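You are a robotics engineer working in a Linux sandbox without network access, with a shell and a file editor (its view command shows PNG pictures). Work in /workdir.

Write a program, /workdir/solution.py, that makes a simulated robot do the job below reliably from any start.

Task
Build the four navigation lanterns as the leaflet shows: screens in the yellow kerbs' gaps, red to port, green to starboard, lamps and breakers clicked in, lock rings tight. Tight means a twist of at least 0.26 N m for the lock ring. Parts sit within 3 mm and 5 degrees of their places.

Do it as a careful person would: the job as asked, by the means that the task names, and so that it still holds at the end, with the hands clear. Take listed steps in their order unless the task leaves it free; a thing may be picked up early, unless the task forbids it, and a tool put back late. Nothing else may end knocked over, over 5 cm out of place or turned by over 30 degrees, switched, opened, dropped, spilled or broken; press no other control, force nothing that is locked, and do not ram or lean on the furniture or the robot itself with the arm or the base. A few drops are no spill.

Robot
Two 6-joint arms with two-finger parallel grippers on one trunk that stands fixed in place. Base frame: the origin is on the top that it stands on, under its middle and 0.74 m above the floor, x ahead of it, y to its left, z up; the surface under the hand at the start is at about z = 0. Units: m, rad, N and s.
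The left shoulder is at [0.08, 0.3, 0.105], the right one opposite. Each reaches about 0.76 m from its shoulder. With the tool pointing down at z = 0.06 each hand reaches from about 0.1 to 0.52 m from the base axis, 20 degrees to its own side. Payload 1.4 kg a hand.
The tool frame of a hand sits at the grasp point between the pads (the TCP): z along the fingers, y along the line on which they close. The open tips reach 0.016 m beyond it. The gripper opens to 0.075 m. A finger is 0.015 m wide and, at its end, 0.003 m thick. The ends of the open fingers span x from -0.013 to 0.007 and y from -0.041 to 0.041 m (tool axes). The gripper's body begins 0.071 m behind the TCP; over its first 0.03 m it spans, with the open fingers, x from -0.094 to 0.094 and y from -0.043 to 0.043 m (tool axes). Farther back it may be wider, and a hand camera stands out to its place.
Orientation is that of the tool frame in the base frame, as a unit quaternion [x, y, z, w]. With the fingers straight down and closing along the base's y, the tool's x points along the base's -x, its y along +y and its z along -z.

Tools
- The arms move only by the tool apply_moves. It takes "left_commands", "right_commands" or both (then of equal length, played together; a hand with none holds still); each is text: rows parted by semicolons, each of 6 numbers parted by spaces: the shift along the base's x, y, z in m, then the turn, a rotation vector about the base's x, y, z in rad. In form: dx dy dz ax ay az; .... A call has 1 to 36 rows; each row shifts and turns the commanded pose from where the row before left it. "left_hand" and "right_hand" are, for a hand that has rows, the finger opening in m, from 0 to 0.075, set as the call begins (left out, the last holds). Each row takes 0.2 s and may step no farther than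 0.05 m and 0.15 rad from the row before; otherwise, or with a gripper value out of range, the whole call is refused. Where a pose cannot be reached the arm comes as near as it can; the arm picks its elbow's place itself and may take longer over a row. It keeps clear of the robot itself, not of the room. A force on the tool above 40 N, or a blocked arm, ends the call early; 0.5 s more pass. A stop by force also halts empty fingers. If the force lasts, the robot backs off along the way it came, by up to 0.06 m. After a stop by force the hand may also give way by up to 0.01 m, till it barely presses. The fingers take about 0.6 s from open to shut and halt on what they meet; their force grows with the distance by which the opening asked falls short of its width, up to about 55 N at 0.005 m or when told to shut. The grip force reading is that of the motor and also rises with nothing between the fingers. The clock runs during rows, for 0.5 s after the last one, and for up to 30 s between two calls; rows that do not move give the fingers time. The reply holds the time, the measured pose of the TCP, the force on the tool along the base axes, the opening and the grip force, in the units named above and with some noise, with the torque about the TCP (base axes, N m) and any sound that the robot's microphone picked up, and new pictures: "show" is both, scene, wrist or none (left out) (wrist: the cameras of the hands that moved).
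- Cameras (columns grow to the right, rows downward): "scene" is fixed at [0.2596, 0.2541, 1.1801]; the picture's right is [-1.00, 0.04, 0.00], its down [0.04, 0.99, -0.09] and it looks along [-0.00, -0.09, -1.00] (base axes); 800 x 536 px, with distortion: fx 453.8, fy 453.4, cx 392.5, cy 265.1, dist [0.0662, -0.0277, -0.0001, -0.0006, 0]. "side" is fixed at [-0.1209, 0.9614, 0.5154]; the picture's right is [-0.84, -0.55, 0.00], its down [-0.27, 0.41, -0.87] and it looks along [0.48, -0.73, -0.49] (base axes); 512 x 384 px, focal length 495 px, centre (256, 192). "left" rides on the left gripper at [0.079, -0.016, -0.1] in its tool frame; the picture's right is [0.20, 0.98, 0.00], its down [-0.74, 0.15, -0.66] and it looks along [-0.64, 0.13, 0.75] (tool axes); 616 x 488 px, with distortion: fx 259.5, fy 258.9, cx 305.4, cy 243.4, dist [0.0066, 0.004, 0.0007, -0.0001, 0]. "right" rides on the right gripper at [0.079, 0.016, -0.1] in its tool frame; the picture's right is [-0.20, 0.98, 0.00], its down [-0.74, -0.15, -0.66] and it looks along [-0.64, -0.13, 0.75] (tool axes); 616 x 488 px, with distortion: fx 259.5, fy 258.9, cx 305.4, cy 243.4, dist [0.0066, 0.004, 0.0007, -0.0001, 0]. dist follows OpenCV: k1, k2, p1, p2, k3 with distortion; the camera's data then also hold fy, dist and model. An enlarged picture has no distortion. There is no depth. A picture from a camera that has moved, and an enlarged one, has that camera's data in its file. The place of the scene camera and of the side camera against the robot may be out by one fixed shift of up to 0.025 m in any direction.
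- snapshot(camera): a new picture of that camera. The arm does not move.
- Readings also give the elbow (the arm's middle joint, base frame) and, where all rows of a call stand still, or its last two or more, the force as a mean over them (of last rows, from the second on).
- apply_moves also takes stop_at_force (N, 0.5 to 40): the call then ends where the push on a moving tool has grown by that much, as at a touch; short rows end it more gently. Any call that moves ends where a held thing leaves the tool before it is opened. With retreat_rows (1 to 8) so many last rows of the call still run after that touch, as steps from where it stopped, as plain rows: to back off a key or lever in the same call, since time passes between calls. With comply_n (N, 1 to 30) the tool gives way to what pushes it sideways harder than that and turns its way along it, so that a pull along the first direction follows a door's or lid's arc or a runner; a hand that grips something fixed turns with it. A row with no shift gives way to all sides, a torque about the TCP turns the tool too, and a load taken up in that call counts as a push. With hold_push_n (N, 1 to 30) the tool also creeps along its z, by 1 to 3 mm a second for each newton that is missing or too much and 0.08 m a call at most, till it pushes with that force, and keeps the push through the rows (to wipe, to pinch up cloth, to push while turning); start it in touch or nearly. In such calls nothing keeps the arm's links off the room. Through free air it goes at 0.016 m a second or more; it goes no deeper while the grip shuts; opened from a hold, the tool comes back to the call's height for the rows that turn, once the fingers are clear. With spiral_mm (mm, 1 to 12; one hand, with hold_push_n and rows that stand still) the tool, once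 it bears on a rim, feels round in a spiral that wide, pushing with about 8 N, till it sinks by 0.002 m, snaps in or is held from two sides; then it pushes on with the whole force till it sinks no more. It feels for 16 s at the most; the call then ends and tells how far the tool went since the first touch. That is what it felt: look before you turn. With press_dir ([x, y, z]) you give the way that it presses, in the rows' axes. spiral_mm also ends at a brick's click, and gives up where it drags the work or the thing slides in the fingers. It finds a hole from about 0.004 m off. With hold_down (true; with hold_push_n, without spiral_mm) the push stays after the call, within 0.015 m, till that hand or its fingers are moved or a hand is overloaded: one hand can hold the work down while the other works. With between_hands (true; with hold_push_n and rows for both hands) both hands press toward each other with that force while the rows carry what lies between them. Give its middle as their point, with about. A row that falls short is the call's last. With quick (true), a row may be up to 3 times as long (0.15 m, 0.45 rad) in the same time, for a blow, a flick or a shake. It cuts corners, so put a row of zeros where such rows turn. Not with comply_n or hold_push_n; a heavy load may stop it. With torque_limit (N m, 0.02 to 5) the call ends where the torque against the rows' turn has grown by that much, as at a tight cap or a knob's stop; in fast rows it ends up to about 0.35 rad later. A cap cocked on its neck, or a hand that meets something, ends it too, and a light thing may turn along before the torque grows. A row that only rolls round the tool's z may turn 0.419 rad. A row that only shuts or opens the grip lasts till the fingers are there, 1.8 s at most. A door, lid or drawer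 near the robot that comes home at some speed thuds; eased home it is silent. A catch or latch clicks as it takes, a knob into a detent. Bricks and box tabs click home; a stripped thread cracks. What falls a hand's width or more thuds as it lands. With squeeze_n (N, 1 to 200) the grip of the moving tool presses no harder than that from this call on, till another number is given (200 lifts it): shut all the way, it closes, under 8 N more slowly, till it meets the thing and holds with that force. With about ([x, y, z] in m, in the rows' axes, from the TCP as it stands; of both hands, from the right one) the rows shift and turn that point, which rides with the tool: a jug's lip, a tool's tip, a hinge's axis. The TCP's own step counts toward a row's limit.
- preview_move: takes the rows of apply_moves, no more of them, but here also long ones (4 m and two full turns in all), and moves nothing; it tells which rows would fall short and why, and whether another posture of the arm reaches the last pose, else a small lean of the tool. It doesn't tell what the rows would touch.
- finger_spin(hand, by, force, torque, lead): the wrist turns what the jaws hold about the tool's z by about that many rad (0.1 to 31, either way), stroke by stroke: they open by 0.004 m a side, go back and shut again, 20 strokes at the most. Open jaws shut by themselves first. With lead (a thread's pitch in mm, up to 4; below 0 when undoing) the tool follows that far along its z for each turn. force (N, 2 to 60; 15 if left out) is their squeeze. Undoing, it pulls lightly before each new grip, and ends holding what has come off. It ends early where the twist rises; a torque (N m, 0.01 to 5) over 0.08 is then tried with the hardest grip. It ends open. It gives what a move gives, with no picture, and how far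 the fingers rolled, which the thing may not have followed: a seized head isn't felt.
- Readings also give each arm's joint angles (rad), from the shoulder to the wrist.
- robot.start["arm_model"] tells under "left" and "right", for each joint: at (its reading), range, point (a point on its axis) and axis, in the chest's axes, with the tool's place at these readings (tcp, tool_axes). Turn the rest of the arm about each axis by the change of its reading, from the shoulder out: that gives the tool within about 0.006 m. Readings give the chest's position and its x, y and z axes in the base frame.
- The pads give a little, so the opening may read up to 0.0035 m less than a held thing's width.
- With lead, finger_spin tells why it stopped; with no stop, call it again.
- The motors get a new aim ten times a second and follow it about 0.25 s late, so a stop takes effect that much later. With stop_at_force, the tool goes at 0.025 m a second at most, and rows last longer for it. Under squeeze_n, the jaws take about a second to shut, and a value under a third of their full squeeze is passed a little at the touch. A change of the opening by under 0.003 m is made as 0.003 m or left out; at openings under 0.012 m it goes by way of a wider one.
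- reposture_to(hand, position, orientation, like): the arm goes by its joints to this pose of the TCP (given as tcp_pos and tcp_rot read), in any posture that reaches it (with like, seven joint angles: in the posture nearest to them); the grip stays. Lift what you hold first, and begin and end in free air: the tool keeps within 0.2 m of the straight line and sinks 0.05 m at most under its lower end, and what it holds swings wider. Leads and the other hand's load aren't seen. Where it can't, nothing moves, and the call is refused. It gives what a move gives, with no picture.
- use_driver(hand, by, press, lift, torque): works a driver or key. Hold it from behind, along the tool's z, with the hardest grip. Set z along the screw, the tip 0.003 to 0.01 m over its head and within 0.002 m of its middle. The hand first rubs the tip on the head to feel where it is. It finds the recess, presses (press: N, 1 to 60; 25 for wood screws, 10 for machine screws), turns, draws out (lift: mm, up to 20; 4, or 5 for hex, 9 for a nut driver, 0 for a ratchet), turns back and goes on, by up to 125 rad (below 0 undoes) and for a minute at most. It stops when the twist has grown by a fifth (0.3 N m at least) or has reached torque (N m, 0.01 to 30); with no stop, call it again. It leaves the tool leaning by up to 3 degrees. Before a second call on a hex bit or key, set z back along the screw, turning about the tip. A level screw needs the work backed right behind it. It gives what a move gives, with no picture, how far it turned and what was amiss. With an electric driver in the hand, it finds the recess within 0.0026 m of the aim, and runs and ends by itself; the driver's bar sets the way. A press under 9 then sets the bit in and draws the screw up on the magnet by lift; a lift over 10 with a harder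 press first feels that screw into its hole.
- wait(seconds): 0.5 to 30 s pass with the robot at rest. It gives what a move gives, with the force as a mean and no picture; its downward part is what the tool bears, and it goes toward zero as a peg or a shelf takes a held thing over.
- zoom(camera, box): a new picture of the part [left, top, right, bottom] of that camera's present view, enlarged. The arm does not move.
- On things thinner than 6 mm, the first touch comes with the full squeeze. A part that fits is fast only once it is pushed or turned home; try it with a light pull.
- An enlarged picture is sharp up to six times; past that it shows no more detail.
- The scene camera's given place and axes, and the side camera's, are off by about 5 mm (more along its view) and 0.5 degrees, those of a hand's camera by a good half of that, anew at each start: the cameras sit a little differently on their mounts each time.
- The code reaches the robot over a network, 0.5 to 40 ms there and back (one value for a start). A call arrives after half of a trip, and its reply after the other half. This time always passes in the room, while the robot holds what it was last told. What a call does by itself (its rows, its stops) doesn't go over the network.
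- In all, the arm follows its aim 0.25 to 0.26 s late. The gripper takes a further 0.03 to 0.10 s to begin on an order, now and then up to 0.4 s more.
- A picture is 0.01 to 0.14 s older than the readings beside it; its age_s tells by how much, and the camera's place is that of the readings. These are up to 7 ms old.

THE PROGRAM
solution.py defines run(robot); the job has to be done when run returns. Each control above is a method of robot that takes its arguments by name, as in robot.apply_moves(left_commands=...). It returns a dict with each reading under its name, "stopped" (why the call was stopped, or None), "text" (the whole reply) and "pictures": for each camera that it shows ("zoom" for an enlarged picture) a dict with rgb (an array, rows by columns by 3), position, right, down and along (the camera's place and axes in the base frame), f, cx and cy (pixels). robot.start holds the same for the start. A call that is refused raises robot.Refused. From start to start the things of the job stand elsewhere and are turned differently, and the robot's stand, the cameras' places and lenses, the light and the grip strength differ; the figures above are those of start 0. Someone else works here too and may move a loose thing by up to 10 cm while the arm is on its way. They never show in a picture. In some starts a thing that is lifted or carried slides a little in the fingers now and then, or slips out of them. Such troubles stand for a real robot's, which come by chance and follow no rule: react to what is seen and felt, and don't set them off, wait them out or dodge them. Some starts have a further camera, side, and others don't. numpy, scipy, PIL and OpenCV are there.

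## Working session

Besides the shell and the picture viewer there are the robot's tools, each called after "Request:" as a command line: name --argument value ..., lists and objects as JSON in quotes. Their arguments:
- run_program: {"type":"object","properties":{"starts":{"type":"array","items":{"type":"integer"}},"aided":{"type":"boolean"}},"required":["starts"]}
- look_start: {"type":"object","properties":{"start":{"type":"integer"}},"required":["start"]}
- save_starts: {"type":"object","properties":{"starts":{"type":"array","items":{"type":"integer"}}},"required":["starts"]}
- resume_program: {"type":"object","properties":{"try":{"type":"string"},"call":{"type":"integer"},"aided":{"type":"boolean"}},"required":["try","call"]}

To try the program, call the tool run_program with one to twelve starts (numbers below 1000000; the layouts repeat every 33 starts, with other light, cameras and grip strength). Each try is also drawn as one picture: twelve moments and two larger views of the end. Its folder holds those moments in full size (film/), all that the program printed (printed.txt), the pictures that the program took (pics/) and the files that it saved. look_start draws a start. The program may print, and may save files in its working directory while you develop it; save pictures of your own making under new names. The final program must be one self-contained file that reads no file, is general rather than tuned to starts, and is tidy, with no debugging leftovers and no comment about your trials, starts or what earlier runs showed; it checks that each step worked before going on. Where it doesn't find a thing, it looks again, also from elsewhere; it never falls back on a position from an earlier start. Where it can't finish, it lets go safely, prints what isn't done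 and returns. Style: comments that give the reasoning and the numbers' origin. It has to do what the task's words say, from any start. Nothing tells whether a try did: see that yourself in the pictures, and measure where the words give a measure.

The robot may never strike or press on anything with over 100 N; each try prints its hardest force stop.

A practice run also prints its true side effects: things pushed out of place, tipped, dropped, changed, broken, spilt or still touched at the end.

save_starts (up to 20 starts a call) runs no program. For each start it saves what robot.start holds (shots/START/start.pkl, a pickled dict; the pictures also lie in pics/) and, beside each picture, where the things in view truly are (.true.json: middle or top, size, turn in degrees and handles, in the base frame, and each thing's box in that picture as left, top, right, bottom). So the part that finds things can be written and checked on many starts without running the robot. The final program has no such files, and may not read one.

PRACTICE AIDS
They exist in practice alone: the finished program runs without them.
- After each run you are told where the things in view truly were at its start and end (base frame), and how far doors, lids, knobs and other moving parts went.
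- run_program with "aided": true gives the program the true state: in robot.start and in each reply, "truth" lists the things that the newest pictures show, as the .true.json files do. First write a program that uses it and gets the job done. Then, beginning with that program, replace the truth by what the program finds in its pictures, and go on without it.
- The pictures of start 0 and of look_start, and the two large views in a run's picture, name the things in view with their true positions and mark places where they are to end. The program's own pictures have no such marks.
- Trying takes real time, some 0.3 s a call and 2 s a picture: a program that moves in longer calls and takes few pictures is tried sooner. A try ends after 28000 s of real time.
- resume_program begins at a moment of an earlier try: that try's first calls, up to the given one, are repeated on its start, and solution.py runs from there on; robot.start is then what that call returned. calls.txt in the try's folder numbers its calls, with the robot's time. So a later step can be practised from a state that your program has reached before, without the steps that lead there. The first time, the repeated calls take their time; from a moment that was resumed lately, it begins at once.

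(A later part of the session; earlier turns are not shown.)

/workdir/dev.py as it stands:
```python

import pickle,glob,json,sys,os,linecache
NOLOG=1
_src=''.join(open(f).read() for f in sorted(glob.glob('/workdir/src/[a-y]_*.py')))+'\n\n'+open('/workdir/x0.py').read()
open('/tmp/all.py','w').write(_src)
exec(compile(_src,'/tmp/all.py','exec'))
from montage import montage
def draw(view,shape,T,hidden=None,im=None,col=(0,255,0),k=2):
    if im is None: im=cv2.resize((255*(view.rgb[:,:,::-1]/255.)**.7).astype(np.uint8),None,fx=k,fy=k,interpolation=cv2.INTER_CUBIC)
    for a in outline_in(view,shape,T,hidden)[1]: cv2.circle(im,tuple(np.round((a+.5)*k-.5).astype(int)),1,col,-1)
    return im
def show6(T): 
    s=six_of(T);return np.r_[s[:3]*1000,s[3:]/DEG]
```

```bash
cd /workdir && cat src/g_survey.py; cat x0.py
```

```text
# -------------------------------------------------------------------------------------------------- the survey

# Each sort of part: its kind, its colour and how many there are.
SORTS = [(LAMPS, 'white', 4), (SCREENS[0], 'black', 2), (SCREENS[1], 'blue', 1), (SCREENS[2], 'grey', 1),
         (LENSES, 'red', 1), (LENSES, 'clear', 2), (LENSES, 'green', 1), (RINGS, 'black', 4),
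         (BREAKERS, 'purple', 2), (BREAKERS, 'red', 1), (BREAKERS, 'orange', 1)]


def colour_maps(view, bench):
    """Which pixels show which colour; `bench` marks those that mostly show the bare bench.

    Colours are log ratios to the bench's colour round about, which cancels exposure and colour cast. The bench is
    beige, so white, grey and black things are all bluer than it (by 0.1 to 0.2), while its shadows are yellower.
    The other limits lie midway between the measured colours of the parts, the wooden holders and the bench.
    """
    red, green, blue = np.moveaxis(np.log(view.smooth(0.8) + 8), -1, 0)
    tones = np.stack([(red + green + blue) / 3, red - green, blue - (red + green) / 2], axis=-1)
    few, bench = tones[::8, ::8], bench[::8, ::8]
    usual = np.median(few[bench], axis=0)
    bare = (bench & (np.abs(few - usual) < [0.3, 0.08, 0.15]).all(axis=-1)).astype(np.float32)[..., None]
    blurred = lambda values: np.atleast_3d(cv2.GaussianBlur(values, (0, 0), len(few) / 25))
    tones -= cv2.resize(usual + blurred((few - usual) * bare) / (blurred(bare) + 0.01), tuple(view.size))
    light, red, blue = np.moveaxis(tones, -1, 0)
    plain = (np.abs(red + 0.05) < 0.17) & (blue < 0.4)
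    neutral = plain & (blue > 0.06)
    dark = neutral & (light < -0.25) | plain & (light < -0.7) & (blue > 0.03 + 0.15 * (light + 0.7))
    yellow = (blue < -0.22) & (red < -0.45 * blue) & (light > -0.6)
    white = neutral | yellow | (light > 0.15) & (red < 0.08)
    maps = {'black': dark, 'grey': (neutral | dark) & (light < 0.3), 'clear': neutral & (light > -0.3),
            'white': cv2.morphologyEx(white.view(np.uint8), cv2.MORPH_CLOSE, np.ones((3, 3))) > 0,
            'blue': (blue > 0.35) & (red < -0.1) & (red > -blue), 'green': (red < -0.3) & (blue < -0.7 * red),
            'red': (red > 0.45) & (blue > -0.8 * red), 'purple': (red > 0.1) & (blue > 0.15),
            'orange': (red > 0.2) & (blue < -0.42) & (blue < -1.3 * red)}
    maps['any'] = np.any(list(maps.values()), axis=0)
    return {**maps, 'yellow': yellow, 'wooden': (red > 0.09) & (blue < -0.14) & (light > -0.7),
            'facing up': plain & (blue > 0.11), 'light': light}


def silhouette(view, solids, T, corner, size):
    """The pixels that some solids fill in a window of the picture."""
    mask = np.zeros(size[::-1], np.uint8)
    for solid in solids:
        pieces = solid.pieces()
        for piece in view.project(carry(T, pieces.reshape(-1, 3))).reshape(len(pieces), -1, 2):
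            cv2.fillConvexPoly(mask, cv2.convexHull(np.round((piece - corner) * 8).astype(np.int32)), 1, shift=3)
    return mask


def match_blob(view, maps, kind, colour, box, level):
    """Lays a resting part over a blob of its colour. Gives the pixels gained, the share that is filled, the pose."""
    centre = np.round(box[:2] + box[2:] / 2).astype(int)
    spot = view.on_level(centre, level + 0.012)
    scale = view.scale_at(spot)
    half = int(scale * (np.linalg.norm(kind.shape.hull - kind.shape.middle, axis=1).max() + 6 * MM))
    size = (np.maximum(box[2:] + 0.01 * scale - half, 0.016 * scale) + 2 * half).astype(int)
    corner = centre - size // 2
    window = lambda picture: cv2.warpAffine(picture.view(np.uint8), np.c_[np.eye(2), -corner], tuple(size),
                                            flags=cv2.INTER_NEAREST).astype(np.float32)
    shown = window(1 - view.covered)
    found, yellow = window(maps[colour]) * shown, window(maps['yellow']) * shown
    overlap = lambda picture, mask: cv2.matchTemplate(picture, mask.astype(np.float32), cv2.TM_CCORR)
    band = np.ones((2 * int(2 * MM * scale) + 1,) * 2, np.uint8)
    best = 0.0, 0.0, None
    for rank, rest in enumerate(kind.stands + kind.rests):
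        for spin in SPINS[:1] if kind.round and abs(rest[2, 2]) > 0.9 else SPINS:
            T = shift(*spot[:2], level) @ spin @ rest
            middle = carry(T, kind.shape.middle)
            frame = view.project(middle) - half, (2 * half + 1,) * 2
            inside = silhouette(view, kind.shape.solids, T, *frame)
            filled, seen = overlap(found, 1.5 * inside - 0.5 * cv2.dilate(inside, band)), overlap(shown, inside)
            if kind is LAMPS:  # the yellow diodes, a fifth of the body's face, tell the body from the cap
                body = silhouette(view, LAMP.solids[1:2], T, *frame)
                filled *= np.clip(overlap(yellow, 2.0 * body - inside) / (0.2 * body.sum()), 0.1, 1)
            # Of two like readings the usual rest wins, and one that is in sight.
            gain = (filled - 0.7 * (seen - filled) - 0.1 * (inside.sum() - seen)) * (0.9 if rank else 1)
            _, top, _, at = cv2.minMaxLoc(gain)
            if top > best[0]:
                best = (top, filled[at[::-1]] / inside.sum() * (0.85 if rank else 1),
                        shift(*view.on_level(corner + at + half, middle[2]) - middle) @ T)
    return best


def blobs_in(mask):
    """Numbers the connected patches of a mask, less its specks and cracks; also gives their boxes and areas."""
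    mask = cv2.morphologyEx(mask.view(np.uint8), cv2.MORPH_OPEN, np.ones((2, 2)))
    return cv2.connectedComponentsWithStats(cv2.morphologyEx(mask, cv2.MORPH_CLOSE, np.ones((5, 5))))[1:3]


def overlapping(part, other):
    """Whether one part's middle lies in or next to the other: then both are readings of one thing."""
    return any(prism_round(a.shape, a.pose).distance(b.middle()) < 6 * MM for a, b in ((part, other), (other, part)))


def those_apart(parts):
    kept = []
    for part in parts:
        if not any(overlapping(part, other) for other in kept):
            kept.append(part)
    return kept


def parts_in(view, maps, level=0.0):
    """The parts that rest on a level in the uncovered places of a view."""
    found = []
    for kind, colour, _ in SORTS:
        least = max(0.1 * np.prod(np.sort(np.ptp(kind.shape.hull, axis=0))[:2]), 6e-5)
        for stats in blobs_in(maps[colour] & (view.covered == 0))[1][1:]:
            scale = view.scale_at(view.on_level(stats[:2] + stats[2:4] / 2))
            if stats[4] < least * scale ** 2 or stats[2:4].max() > 0.16 * scale:
                continue
            gain, score, pose = match_blob(view, maps, kind, colour, stats[:4], level)
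            if score > 0.4:
                part = Part(kind, colour, pose, score)
                part.pixels = silhouette(view, part.shape.solids, pose, 0, view.size).view(bool).nonzero()
                # Black and grey screens are much alike in shape, but their lit faces differ clearly.
                lit = np.percentile(np.r_[maps['light'][part.pixels][maps['facing up'][part.pixels]], -1], 75)
                if kind not in SCREENS or colour == 'blue' or (lit > -0.35) == (colour == 'grey'):
                    found.append((gain, part))
    found = those_apart(part for _, part in sorted(found, key=lambda one: -one[0]))
    # Pieces of a bigger thing, such as a roll of tape, can look like parts. Parts fill 0.8 of their blob or more.
    blobs, stats = blobs_in(maps['any'] & (view.covered == 0))
    outlines = np.zeros_like(view.covered)
    for part in found:  # with their hollows, where the shaded bench takes on their colour
        cv2.fillConvexPoly(outlines, cv2.convexHull(np.int32(part.pixels[::-1]).T.copy()), 1)
    filled = np.bincount(blobs[outlines > 0], minlength=len(stats))
    for part in found:
        share = (filled / stats[:, 4])[np.bincount(blobs[part.pixels], minlength=2)[1:].argmax() + 1]
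        part.score *= min(share / 0.8, 1) ** 2
    return [part for part in found if part.score > 0.42]


def has_gone(view, maps, part):
    """Whether a view shows the place of a part, but not its colour there."""
    inside = silhouette(view, part.shape.solids, part.pose, 0, view.size).view(bool)
    shown = inside & (view.covered == 0)
    return shown.sum() > max(0.4 * inside.sum(), 12) and maps[part.colour][shown].mean() < 0.3


# The leaflet is an A3 card that leans back on a stand behind the bar.
LEAFLET, LEAFLET_LEAN = Block(2, 420, 0, 310), 28 * DEG


def find_leaflet(view, pale, bar):
    """The pose at which the leaflet covers most of the pale pixels, and its lower part few others.

    Its upper part may be behind the wall.
    """
    pale = cv2.morphologyEx(pale.view(np.uint8), cv2.MORPH_CLOSE, np.ones((9, 9))).view(bool)
    merits = ((LEAFLET, np.where(pale, 1, -0.5) * (view.covered == 0)),
              (Block(2, 420, 0, 80), -1.0 * (~pale & (view.covered == 0))))

    def pose(x):
        return bar @ shift(x[0], x[1]) @ turn(2, 3 * x[2]) @ turn(1, LEAFLET_LEAN)

    def covers(x):
        return sum(merit[silhouette(view, [piece], pose(x), 0, view.size) > 0].sum() for piece, merit in merits)

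    x = np.array(max(itertools.product(np.arange(0.06, 0.3, 0.04), np.arange(-0.12, 0.13, 0.04), [0]), key=covers))
    for stride in np.array([20, 20, 10, 10, 10, 5, 5, 5, 2, 2, 2]) * MM:
        x = max(x + stride * np.array(list(itertools.product((0, -1, 1), repeat=3))), key=covers)
    return pose(x)


def widened(mask, by):
    """A mask of the bench's grid grown by a distance."""
    return cv2.distanceTransform((~mask).view(np.uint8), cv2.DIST_L2, 3) * CELL <= by


class Survey:
    """The overview: finds the bar, the leaflet, the parts and whatever else stands on the bench."""

    SURE = 0.55  # the score of a part that is in full view; those of half hidden ones and of other things are lower
    HOLDER_HEIGHT, OTHER_HEIGHT = 18 * MM, 55 * MM  # of the wooden holders; and more than any part's

    def __init__(self, rig, bench, arms):
        self.rig, self.bench, self.arms = rig, bench, arms
        self.correction = np.eye(4)
        self.whole = self.leaflet = self.cells = self.seen = self.wooden = self.strange = None

    def picture(self, box=None):
        view = self.rig.picture('scene', box)
        view.pose = self.correction @ view.pose
        return view

    def find_bar(self):
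        """Finds the bar and the leaflet. The bar's size in the picture tells how high over the bench the camera is."""
        whole = self.whole = self.picture()
        fits = [fit_bar_from_above(whole, rough) for rough in rough_bars(whole)]
        fits.sort(key=lambda fit: -fit.support * fit.count)
        # A fit that is one lantern off is almost as good in the whole view, but not in an enlarged one.
        fit = max((fit_bar_from_above(self.picture(zoom_box(whole, carry(fit.pose, BOARD_CORNERS), 6)), fit.pose)
                   for fit in fits[:2]), key=lambda fit: fit.support)
        if DEBUG: print('bar', s6(six_of(fit.pose)), round(fit.support, 2))
        lower = shift(z=-fit.pose[2, 3])
        self.correction, self.bench.bar, whole.pose = (lower @ T for T in (self.correction, fit.pose, whole.pose))
        self.leaflet = None
        self.cover_known(whole)
        near_side = self.area_in(whole, (IN_USE[0], BOARD[1], *IN_USE[2:])) & (whole.covered == 0)
        self.leaflet = find_leaflet(whole, colour_maps(whole, near_side)['clear'], self.bench.bar)
        self.cells = level_grid(self.bench.bar, *IN_USE, CELL)
        self.seen, self.wooden, self.strange = np.zeros((3, *self.cells.shape[:2]), bool)
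        self.bench.fixtures = [Prism(self.bench.bar @ shift(WALL_X + 0.5), 0.5, 1.5, 0, -1, 2),
                               *(Prism(self.bench.bar @ shift(y=side * (SIDE_Y + 0.5)), 1.5, 0.5, 0, -1, 2) for side in (-1, 1)),
                               Prism(self.leaflet @ shift(0.1), 0.104, LEAFLET.y + 5 * MM, 0, -0.01, LEAFLET.top + 0.01)]
        self.bench.clutter = [Clutter(self.bench.bar, ~self.seen, self.OTHER_HEIGHT)]
        return fit.support

    def cover_known(self, view):
        """Covers the robot, the bar with all that is built on it, and the leaflet."""
        for arm in self.arms:
            if arm.side != view.camera:
                arm.cover_body(view, arm.joints())
        for points, radius in (([(0, 0, 0.02)], 0.07), (MAST, 0.04), ([(-0.14, 0, 0.65)], 0.09)):
            view.cover_balls(carry(trunk_of(self.arms[0]), points), radius)  # the mast's foot, the mast and the head on it
        view.cover_balls(carry(self.bench.bar, BOARD_CORNERS), 3 * MM)
        view.cover_balls(carry(self.bench.bar @ shift(TABS_X), TABS.hull()), 3 * MM)
        for station in range(4):
            view.cover(carry(self.bench.on_bar(station), BAR.lantern.hull))
        self.bench.cover_built(view)
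        if self.leaflet is not None:
            view.cover_balls(carry(self.leaflet, LEAFLET.hull()), 6 * MM)

    def area_in(self, view, limits):
        """The pixels that show a rectangle of the bench, given in the bar's frame."""
        pixels = np.stack(np.meshgrid(*(np.arange(1.5, length, 4) for length in view.size)), axis=-1)
        x, y, _ = np.moveaxis(carry(inv(self.bench.bar), view.on_level(pixels)), -1, 0)
        inside = (x > limits[0]) & (x < limits[1]) & (y > limits[2]) & (y < limits[3])
        return cv2.resize(inside.view(np.uint8), tuple(view.size), interpolation=cv2.INTER_NEAREST).view(bool)

    def open_bench(self, view):
        """Covers all but the open bench; gives the cells that the view then shows."""
        self.cover_known(view)
        view.covered[~self.area_in(view, IN_USE)] = 1
        return view.shows(view.project(self.cells))

    def sharp_scene(self, wanted):
        """The scene camera's view of some cells, pieced together from enlarged pictures at 1.2 pixels a mm."""
        whole = self.picture()
        power = int(np.clip(np.ceil(1200 / whole.scale_at(self.bench.bar[:3, 3])), 2, 4))
        view, shown = whole.enlarged(power), self.open_bench(whole)
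        wanted = widened(wanted & ~widened(~shown, 0.01), 0.04) & shown
        sharp = np.zeros(view.covered.shape, bool)
        for tile in np.unique((whole.project(self.cells[wanted]) / whole.size * power).astype(int), axis=0):
            size = whole.size / power * 1.04
            corner = np.clip((tile + 0.5) * whole.size / power - size / 2, 0, whole.size - size)
            sharp |= view.paste(self.picture(np.r_[corner, corner + size]))
        view.covered[~sharp] = 1
        return view

    def take_in(self, view):
        """Brings the parts and the clutter up to date with a view; gives the cells that it shows."""
        shown, bench = self.open_bench(view), self.bench
        if shown.sum() < 100:
            return np.zeros_like(shown)
        maps = colour_maps(view, view.covered == 0)
        loose, known = parts_in(view, maps), bench.loose()
        if view.camera == 'scene':
            known = [part for part in known if not has_gone(view, maps, part)]
        else:  # beyond 0.25 m a hand's slanting view is the less sure, and only adds to what is known
            for part in loose:
                if np.linalg.norm(part.middle() - view.pose[:3, 3]) > 0.25:
                    part.score = min(part.score, self.SURE + 0.01)
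        loose += known
        loose = those_apart(sorted(loose, key=lambda part: -part.score))
        bench.parts = [part for part in bench.parts if part.built]
        for kind, colour, count in SORTS:
            count -= sum((part.kind, part.colour) == (kind, colour) for part in bench.parts)
            bench.parts += [part for part in loose if (part.kind, part.colour) == (kind, colour)][:count]
        if DEBUG: survey_note(self, view, maps)
        low = np.clip(view.project(self.cells + 0.012 * UP).round(), 0, view.size - 1).astype(int)[..., ::-1]
        low = tuple(np.moveaxis(low, -1, 0))
        in_view = shown & (view.covered[low] == 0)
        self.seen |= in_view
        self.wooden[in_view] = (maps['wooden'] & ~maps['red'])[low][in_view]
        for part in bench.loose():
            view.cover_balls(carry(part.pose, part.shape.hull), 6 * MM)
        self.strange[in_view] = (maps['any'] & (view.covered == 0))[low][in_view]
        solid = lambda marked: cv2.morphologyEx(cv2.morphologyEx(marked.view(np.uint8), cv2.MORPH_CLOSE, np.ones((2, 2))),
                                                cv2.MORPH_OPEN, np.ones((3, 3))).view(bool)
        bench.clutter = [Clutter(bench.bar, solid(self.wooden), self.HOLDER_HEIGHT),
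                         Clutter(bench.bar, solid(self.strange), self.OTHER_HEIGHT)]
        bench.unseen = Clutter(bench.bar, ~self.seen, self.OTHER_HEIGHT)
        return shown

    def sure_parts(self):
        return (sum(part.score > self.SURE or part.built for part in self.bench.parts)
                + sum(arm.held is not None for arm in self.arms))

    def stand_aside(self, arm, worth):
        """Takes an arm to the posture in which it hides the least of some cells' worth from the scene camera."""
        pixels = self.whole.project(self.cells)

        def hidden(q):
            self.whole.covered[:] = 0
            arm.cover_body(self.whole, q)
            return worth[~self.whole.shows(pixels)].sum()

        postures = np.array([arm.turned_out(angle, posture) for angle in np.arange(-0.8, 2.5, 0.4)
                             for posture in (FOLDED, UNFOLDED)])
        for q in sorted(postures[self.bench.has_room(arm, postures)], key=hidden)[:4]:
            if self.bench.try_swing(arm, q):
                return

    def search(self, count):
        """Looks over the bench, with the arms here and there and at last with their own cameras, for `count` parts."""
        worth = np.ones(self.seen.shape)
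        for _ in range(5):
            for arm in self.arms:
                self.stand_aside(arm, worth)
            shown = self.take_in(self.sharp_scene(worth > 0))
            worth *= np.where(shown, 0.1, 1) * widened(~shown, 0.035)  # a part at the edge may have been cut off
            if self.sure_parts() >= count:
                return
        for arm in self.arms:
            self.bench.try_swing(arm.other, arm.other.parked)
            q = inverse(shift(0.19, 0, 0.13) @ DOWN)
            for q[0] in np.arange(-2.4, 2.5, 0.6):
                if self.sure_parts() < count and self.bench.has_room(arm, q) and self.bench.try_swing(arm, q):
                    self.look_with(arm)

    def look_with(self, arm):
        view = arm.look()
        arm.cover_hand(view)
        far = np.linalg.norm(view.on_level(view.pixels()) - view.pose[:3, 3], axis=-1) > 0.45
        view.covered[far] = 1  # farther off than this, a breaker is under ten pixels wide
        self.take_in(view)

    def check(self):
        """Searches again if a part that should be in view is not: someone may have moved it."""
        view = self.picture()
        self.open_bench(view)
        maps = colour_maps(view, view.covered == 0)
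        gone = [part for part in self.bench.loose() if has_gone(view, maps, part)]
        if DEBUG and gone: print('gone:', *[(str(p), p.middle()) for p in gone])
        if gone:
            self.search(self.sure_parts())
import pickle, time, os
np.set_printoptions(precision=1,suppress=True,linewidth=190,floatmode='fixed')
def s6(s): return np.r_[s[:3]/MM,s[3:]/DEG]
DEBUG=True
SHOWN=[0];JOB=[];CALLS=[0]
def note(tag,view,shape,fit,expected,hidden=None,keep=True,frame=None,more=''):
    SHOWN[0]+=1
    m=shift(*shape.middle) if hasattr(shape,'middle') else inv(expected)@view.tool
    if frame is None: d=step_between(expected@m,fit.pose@m)
    else: d=six_of(inv(frame)@fit.pose@inv(expected)@frame)
    print('  ',tag,f'#{SHOWN[0]} c{CALLS[0]}',round(fit.support,2),fit.count,s6(d),more)
    if keep:
        im=(255*(view.rgb[:,:,::-1]/255.)**.7).astype(np.uint8)
        for p in outline_in(view,shape,fit.pose,hidden)[1]: cv2.circle(im,tuple(np.round(p).astype(int)),1,(0,255,0),-1)
        cv2.imwrite(f'fit{SHOWN[0]:03d}_{tag}.jpg',im)
    if tag in('hold','seated','locate'):
        pickle.dump(dict(pose=view.pose,tool=view.tool,opening=view.opening,focal=view.focal,centre=view.centre,dist=view.dist,fit=fit.pose,expected=expected,call=CALLS[0],
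            shape=[k for k,v in globals().items() if v is shape][0],jpg=cv2.imencode('.jpg',view.rgb,[cv2.IMWRITE_JPEG_QUALITY,95])[1]),open(f'fit{SHOWN[0]:03d}.pkl','wb'))
def heard(reply):
    CALLS[0]+=1
    for l in reply['text'].split('\n'):
        if l.startswith(('heard','stopped')) or 'reach' in l: print(f'   !! c{CALLS[0]}',l[:200])
def route_note(part,R):
    print('  ',part,f'{part.score:.2f}',part.middle()/MM,[('LR'[t.arm],round(180-lean_of(t.takes)/DEG),round(180-lean_of(t.puts)/DEG),round(t.grip.width/MM),float(round(t.grip.doubt,1)),float(round(min(t.cost,999),1)),*map(int,t.end.pose[:2,3]/MM)) for t in R])
def survey_note(S,view,maps):
    SHOWN[0]+=1;P=S.bench.loose()
    print('   survey',f'#{SHOWN[0]} c{CALLS[0]}',view.camera,S.sure_parts(),len(S.bench.parts),[f'{p} {p.score:.2f}' for p in P if p.score<.68])
    im=view.rgb[:,:,::-1].copy();im[view.covered>0]//=2
    for p in P:
        for a in outline_in(view,p.shape,p.pose)[1]: cv2.circle(im,tuple(np.round(a).astype(int)),1,(0,255,0),-1)
        cv2.putText(im,f'{p.colour[:3]} {p.kind.name[:4]} {p.score:.2f}',tuple(np.round(view.project(p.middle())).astype(int)-40),0,len(im)/2300,(0,255,255),2)
    k=min(1,1400/im.shape[1]);cv2.imwrite(f'fit{SHOWN[0]:03d}_survey.jpg',cv2.resize(im,None,fx=k,fy=k,interpolation=cv2.INTER_AREA))
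def dump(job,name='state.pkl'):
    b=job.bench;S=job.survey
    pickle.dump(dict(bar=b.bar,parts=[(p.kind.name,p.colour,p.pose,p.score,p.built) for p in b.parts],leaflet=S.leaflet,seen=S.seen,wooden=S.wooden,strange=S.strange,correction=S.correction,
        arms=[(a.errors,a.mount,a.given_mount) for a in job.arms]),open(name,'wb'))
import builtins
_LOG=[]
def print(*a,**k):
    if not os.path.exists('/workdir/dev.py') or 'NOLOG' not in globals():
        if not _LOG: _LOG.append(open('log.txt','w'))
        builtins.print(*a,file=_LOG[0],flush=True)
        if not(a and str(a[0]).startswith(('Not done','All four','Giving','SUM'))): return
    builtins.print(*a,**k)
OFFSET=[np.zeros(2)]
def test_offset(seat): return OFFSET[0]
```

```bash
cd /workdir && sed -n 1,30p runs/021_start108/log.txt | cut -c1-220; echo ...; sed -n 245,300p runs/021_start108/log.txt | cut -c1-220; ls runs/021_start108 | head -30; cat t17.py t39.py
```

```text
bar [334.2 147.3  30.0  -0.0   0.0   0.1] 0.93
bar [334.2 147.3  -0.1  -0.0   0.0   0.1] 0.93
   tips #1 c13 0.71 118 [-0.5  0.0  0.3 -0.1 -0.1  0.0] 
   calib #2 c14 0.92 635 [-4.5  2.1  2.6 -1.9 -1.2  0.1] True
   tips #3 c16 0.7 236 [-0.5  0.1  0.4 -0.1 -0.1  0.1] 
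   calib #4 c17 0.9 579 [ 1.0 -6.7 -4.7 -1.7  1.1  0.7] True
   tips #5 c19 0.69 354 [-0.5  0.1  0.4 -0.1 -0.2  0.1] 
   calib #6 c20 0.95 568 [2.1 2.2 0.9 0.9 0.7 0.1] True
   tips #7 c23 0.69 472 [-0.6  0.1  0.5 -0.1 -0.2  0.1] 
   calib #8 c24 0.94 672 [ 1.6  0.4  2.8 -0.6 -0.3  0.1] True
   calib #9 c26 0.93 644 [ 0.5  0.3  0.1 -0.0 -0.1  0.2] True
   lag left [-0.9 -1.4 -0.7 -0.7  0.1 -0.0]
   calib #10 c28 0.84 453 [ 0.3  2.6 -0.2  0.0  0.3  0.3] True
   calib #11 c30 0.94 686 [ 0.1  0.7  0.2 -0.1 -0.1  0.1] True
   calib #12 c32 0.89 64 [ 0.5 -1.0 -0.8 -0.3 -0.0 -0.5] True
   calib #13 c34 0.92 582 [-1.3 -0.3 -0.4  0.2  0.1 -0.1] True
   tips #14 c37 0.7 118 [-0.5 -1.1 -0.8 -0.0  0.0 -0.0] 
   calib #15 c38 0.85 499 [  2.4  -4.9 -14.1  -2.1   2.8  -0.9] True
   tips #16 c41 0.69 236 [-0.5 -1.1 -0.8 -0.1  0.0 -0.0] 
   calib #17 c42 0.94 519 [ 2.1  2.4  0.9 -0.1  0.1  0.1] True
   tips #18 c44 0.68 354 [-0.5 -1.2 -0.8 -0.1  0.0 -0.0] 
   calib #19 c45 0.9 781 [-2.3  1.3  3.0  0.1 -0.1  0.0] True
   tips #20 c48 0.69 472 [-0.5 -1.2 -0.8 -0.1  0.0 -0.1] 
   calib #21 c49 0.93 555 [ 0.6  0.5  3.7  0.1 -0.4  0.7] True
   calib #22 c51 0.94 542 [-0.7 -1.2 -0.0 -0.2  0.1 -0.1] True
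   calib #23 c53 0.93 804 [-0.2 -0.2  0.9  0.1  0.2  0.1] True
   calib #24 c55 0.88 754 [ 1.1 -0.7 -0.1  0.3 -0.1 -0.1] True
   calib #25 c57 0.85 648 [-1.0 -0.6 -0.4  0.0 -0.1 -0.1] True
   survey #26 c69 scene 20 20 ['white lamp 0.67', 'white lamp 0.66']
== port lamp t=141 cpu=19
...
   down 0.4 [ 0.0  0.7  4.4  0.5 -0.3 -0.1]
   feel 0 [-1.3 -0.2 -3.9 -0.2  0.0  0.0]
   down -3.0 [ 0.5  0.3  0.6  0.3 -0.4 -0.2]
   sight #107 c504 0.79 297 [-1.4  1.0  0.2 -0.1  0.0  0.2] 
   hold #108 c505 0.91 266 [ 0.0 -0.0 -0.0  0.0 -0.0 -0.0] 
   in seat [ 0.3  0.1  0.4  0.5 -0.5 -0.0]
   seated #109 c509 0.9 310 [-0.2 -0.6  0.1  0.1 -0.3  0.0] [0.9, 0.61]
== starboard lens t=927 cpu=122
   green lens 0.75 [  41.7 -167.4   25.0] [('R', 14, 14, 42, 0.0, 12.8, 334, 12)]
starboard lens: the right arm has no free way there
== starboard lens t=927 cpu=128
   green lens 0.75 [  41.7 -167.4   25.0] [('R', 10, 10, 42, 0.8, 15.3, 334, 12)]
starboard lens: the right arm has no free way there
== starboard lens t=927 cpu=133
   green lens 0.75 [  41.7 -167.4   25.0] [('R', 15, 15, 42, 0.8, 15.9, 334, 12)]
starboard lens: the right arm has no free way there
== starboard lens t=927 cpu=139
   green lens 0.75 [  41.7 -167.4   25.0] [('R', 15, 15, 42, 0.8, 16.1, 334, 12)]
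starboard lens: the right arm has no free way there
== starboard lens t=927 cpu=145
   green lens 0.75 [  41.7 -167.4   25.0] [('R', 10, 10, 42, 0.8, 16.1, 334, 12)]
starboard lens: the right arm has no free way there
== starboard lens t=927 cpu=150
   green lens 0.75 [  41.7 -167.4   25.0] [('R', 10, 10, 42, 0.8, 16.2, 334, 12)]
starboard lens: the right arm has no free way there
== starboard lens t=927 cpu=156
   green lens 0.75 [  41.7 -167.4   25.0] [('R', 15, 15, 42, 0.8, 16.5, 334, 12)]
starboard lens: the right arm has no free way there
== starboard lens t=927 cpu=162
   green lens 0.75 [  41.7 -167.4   25.0] [('R', 10, 10, 42, 0.8, 16.5, 334, 12)]
starboard lens: the right arm has no free way there
== port lock ring t=927 cpu=167
   black lock ring 0.93 [461.6 461.7   7.1] [('L', 0, 0, 58, 0.0, 7.8, 333, 282)]
   locate #110 c521 0.79 296 [ 0.5  1.4  0.9 -0.6  0.2 -0.1] 
   at grip [-0.3 -1.6 -1.8 -0.3  0.4 -0.3]
   gripped 57.1 of 58.0 23.5
   hold #111 c528 0.88 281 [ 1.2  0.3  1.3  0.3 -4.1 -0.2] 
   sight #112 c530 0.81 312 [-0.7 -0.8  0.2 -0.0  0.2 -0.2] 
   over [-0.2 -0.1 -0.6  0.3 -0.0  0.1]
   down 37.0 [ 1.1  0.4 40.1 -0.0 -0.4 -0.1]
   feel 0 [-0.6 -0.2 -4.3 -0.2  0.4 -0.1]
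   down -3.0 [ 0.9  1.0 -2.2  0.1 -0.3 -0.1]
   sight #113 c540 0.83 193 [ 0.6  0.7 -0.7 -0.2 -0.1  0.2] 
   hold #114 c541 0.91 164 [ 0.7  0.0 -1.8 -0.4 -0.8 -0.3] 
   in seat [-0.2 -0.1  0.6  0.4 -1.1 -0.0]
   seated #115 c545 0.79 178 [-1.0  0.3  1.6 -0.1  0.4 -0.0] [0.79, 0.78]
   stroke 4.6 left 0 [105.0 -15.0]
   sight #116 c547 0.86 141 [ 0.0  0.7  0.2 -0.0 -0.0  0.2] 
   turn 20 0.08 [ 0.3 -0.5 -3.1 -0.2  0.0  0.7] [0.5, -1.6, 0.6] 0.0569
   turn 40 0.14 [-0.1 -1.2 -2.9 -0.1  0.1  0.6] [-1.8, -0.2, 0.1] 0.0569
   turn 60 0.11 [ 0.5 -0.2 -3.1 -0.1 -0.2  1.2] [2.9, -2.5, -0.4] 0.0569
   turn 80 0.13 [ 0.5 -0.5 -3.3 -0.3 -0.1  1.0] [-0.9, -1.7, 0.6] 0.0569
   turn 100 0.10 [ 0.4 -1.1 -3.5  0.0 -0.4  0.6] [0.2, -0.1, 1.4] 0.0569
   turn 120 0.13 [ 0.4 -0.3 -3.4 -0.2 -0.0  1.1] [0.1, 0.7, -0.5] 0.0569
   turn 140 0.00 [ 0.5 -0.9 -3.3  0.1  0.0  0.4] [-0.2, -0.9, 0.8] 0.0569
   turn 160 0.11 [ 0.4 -0.4 -3.1 -0.1  0.1  0.5] [-4.0, -1.7, 1.2] 0.0569
calls.txt
film
film.png
fit001_tips.jpg
fit007_tips.jpg
fit014_tips.jpg
fit020_tips.jpg
fit026_survey.jpg
fit027.pkl
fit027_locate.jpg
fit028.pkl
fit028_hold.jpg
fit029.pkl
fit029_locate.jpg
fit030.pkl
fit030_hold.jpg
fit033.pkl
fit033_hold.jpg
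fit034.pkl
fit034_seated.jpg
fit035.pkl
fit035_locate.jpg
fit036.pkl
fit036_hold.jpg
fit037.pkl
fit037_locate.jpg
fit038.pkl
fit038_hold.jpg
fit039.pkl
fit039_locate.jpg
from dev import *
import dev
from common import load_pic
import time
def setup(run,s):
    class R: start=pickle.load(open(f'/workdir/shots/{s%33}/start.pkl','rb'))
    st=pickle.load(open(run+'/state.pkl','rb'));job=Job(R);job.bench.bar=st['bar']
    for a,(e,m,g) in zip(job.arms,st['arms']): a.errors,a.mount,a.given_mount=e,m,g
    return job,st
def hand_view(arm,f,opening=.075):
    v=View(load_pic(f),arm.side);v.joints=inverse(shift(*-FOOT[arm.side])@v.pose@inv(arm.given_mount));v.opening=opening;return v
if __name__=='__main__':
  out=[];t0=time.time()
  for s in range(12,24):
    run=f'runs/013_start{s}';job,st=setup(run,s);b=job.bench
    for arm in job.arms:
        e=arm.errors.copy();row=[]
        for f in sorted(glob.glob(f'{run}/pics/*_{arm.side}.png'))[1:6]:
            v=hand_view(arm,f);arm.errors=e;arm.place_view(v);true=v.pose.copy()
            arm.errors=arm.USUAL.copy();arm.place_view(v);arm.cover_hand(v)
            fit=b.search_bar(v)
            d=step_between(b.bar@inv(fit.pose)@v.pose,true)
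            row.append(f'{fit.support:.2f}/{fit.count}:{np.linalg.norm(d[:3])*1000:.0f}');out.append((fit.support,np.linalg.norm(d[:3])))
        print(s,arm.side[0],s6(e[12:18])[:3],*row)
  o=np.array(out);print((o[:,0]>.72).mean(),((o[:,0]>.72)&(o[:,1]>.01)).sum(),time.time()-t0)
from t21 import *
def plan_pic(job,centre,span=.5,n=480):
    b=job.bench;k=n/span
    y,x=np.meshgrid(centre[1]+span/2-np.arange(n)/k,centre[0]+span/2-np.arange(n)/k)
    im=np.full((n,n,3),235,np.uint8)
    for z,col in((.002,200),(.02,150),(.06,90)):
        P=np.stack([x,y,0*x+z],-1);d=np.min([o.distance(P) for o in b.obstacles()+robot_stand(job.arms[0])],axis=0);im[d<=0]=col
    px=lambda p:(int((centre[1]+span/2-p[1])*k),int((centre[0]+span/2-p[0])*k))
    for p in b.parts:
        cv2.putText(im,p.kind.name.split()[-1][:4],px(p.middle()),0,.4,(0,0,200),1)
        if abs(p.pose[2,2])<.5: cv2.circle(im,px(p.pose[:3,3]),3,(255,0,0),-1)
    for a in job.arms:
        for r in (.2,.4,.6,.7): cv2.circle(im,px(a.stand()[:3,3]),int(r*k),(0,160,0) if a.side=='left' else (200,100,0),1)
    return im,px
if __name__=='__main__':
    ims=[]
    for s,xy in((5,(390,-98)),(12,(633,-469)),(14,(672,260)),(15,(730,-228)),(19,(158,348)),(3,(300,0))):
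        im,px=plan_pic(state_job(s),np.array(xy)/1000,.6);cv2.putText(im,str(s),(5,25),0,.9,(0,0,0),2);ims.append(im)
    montage(ims,'tmp/m.jpg',3)
```

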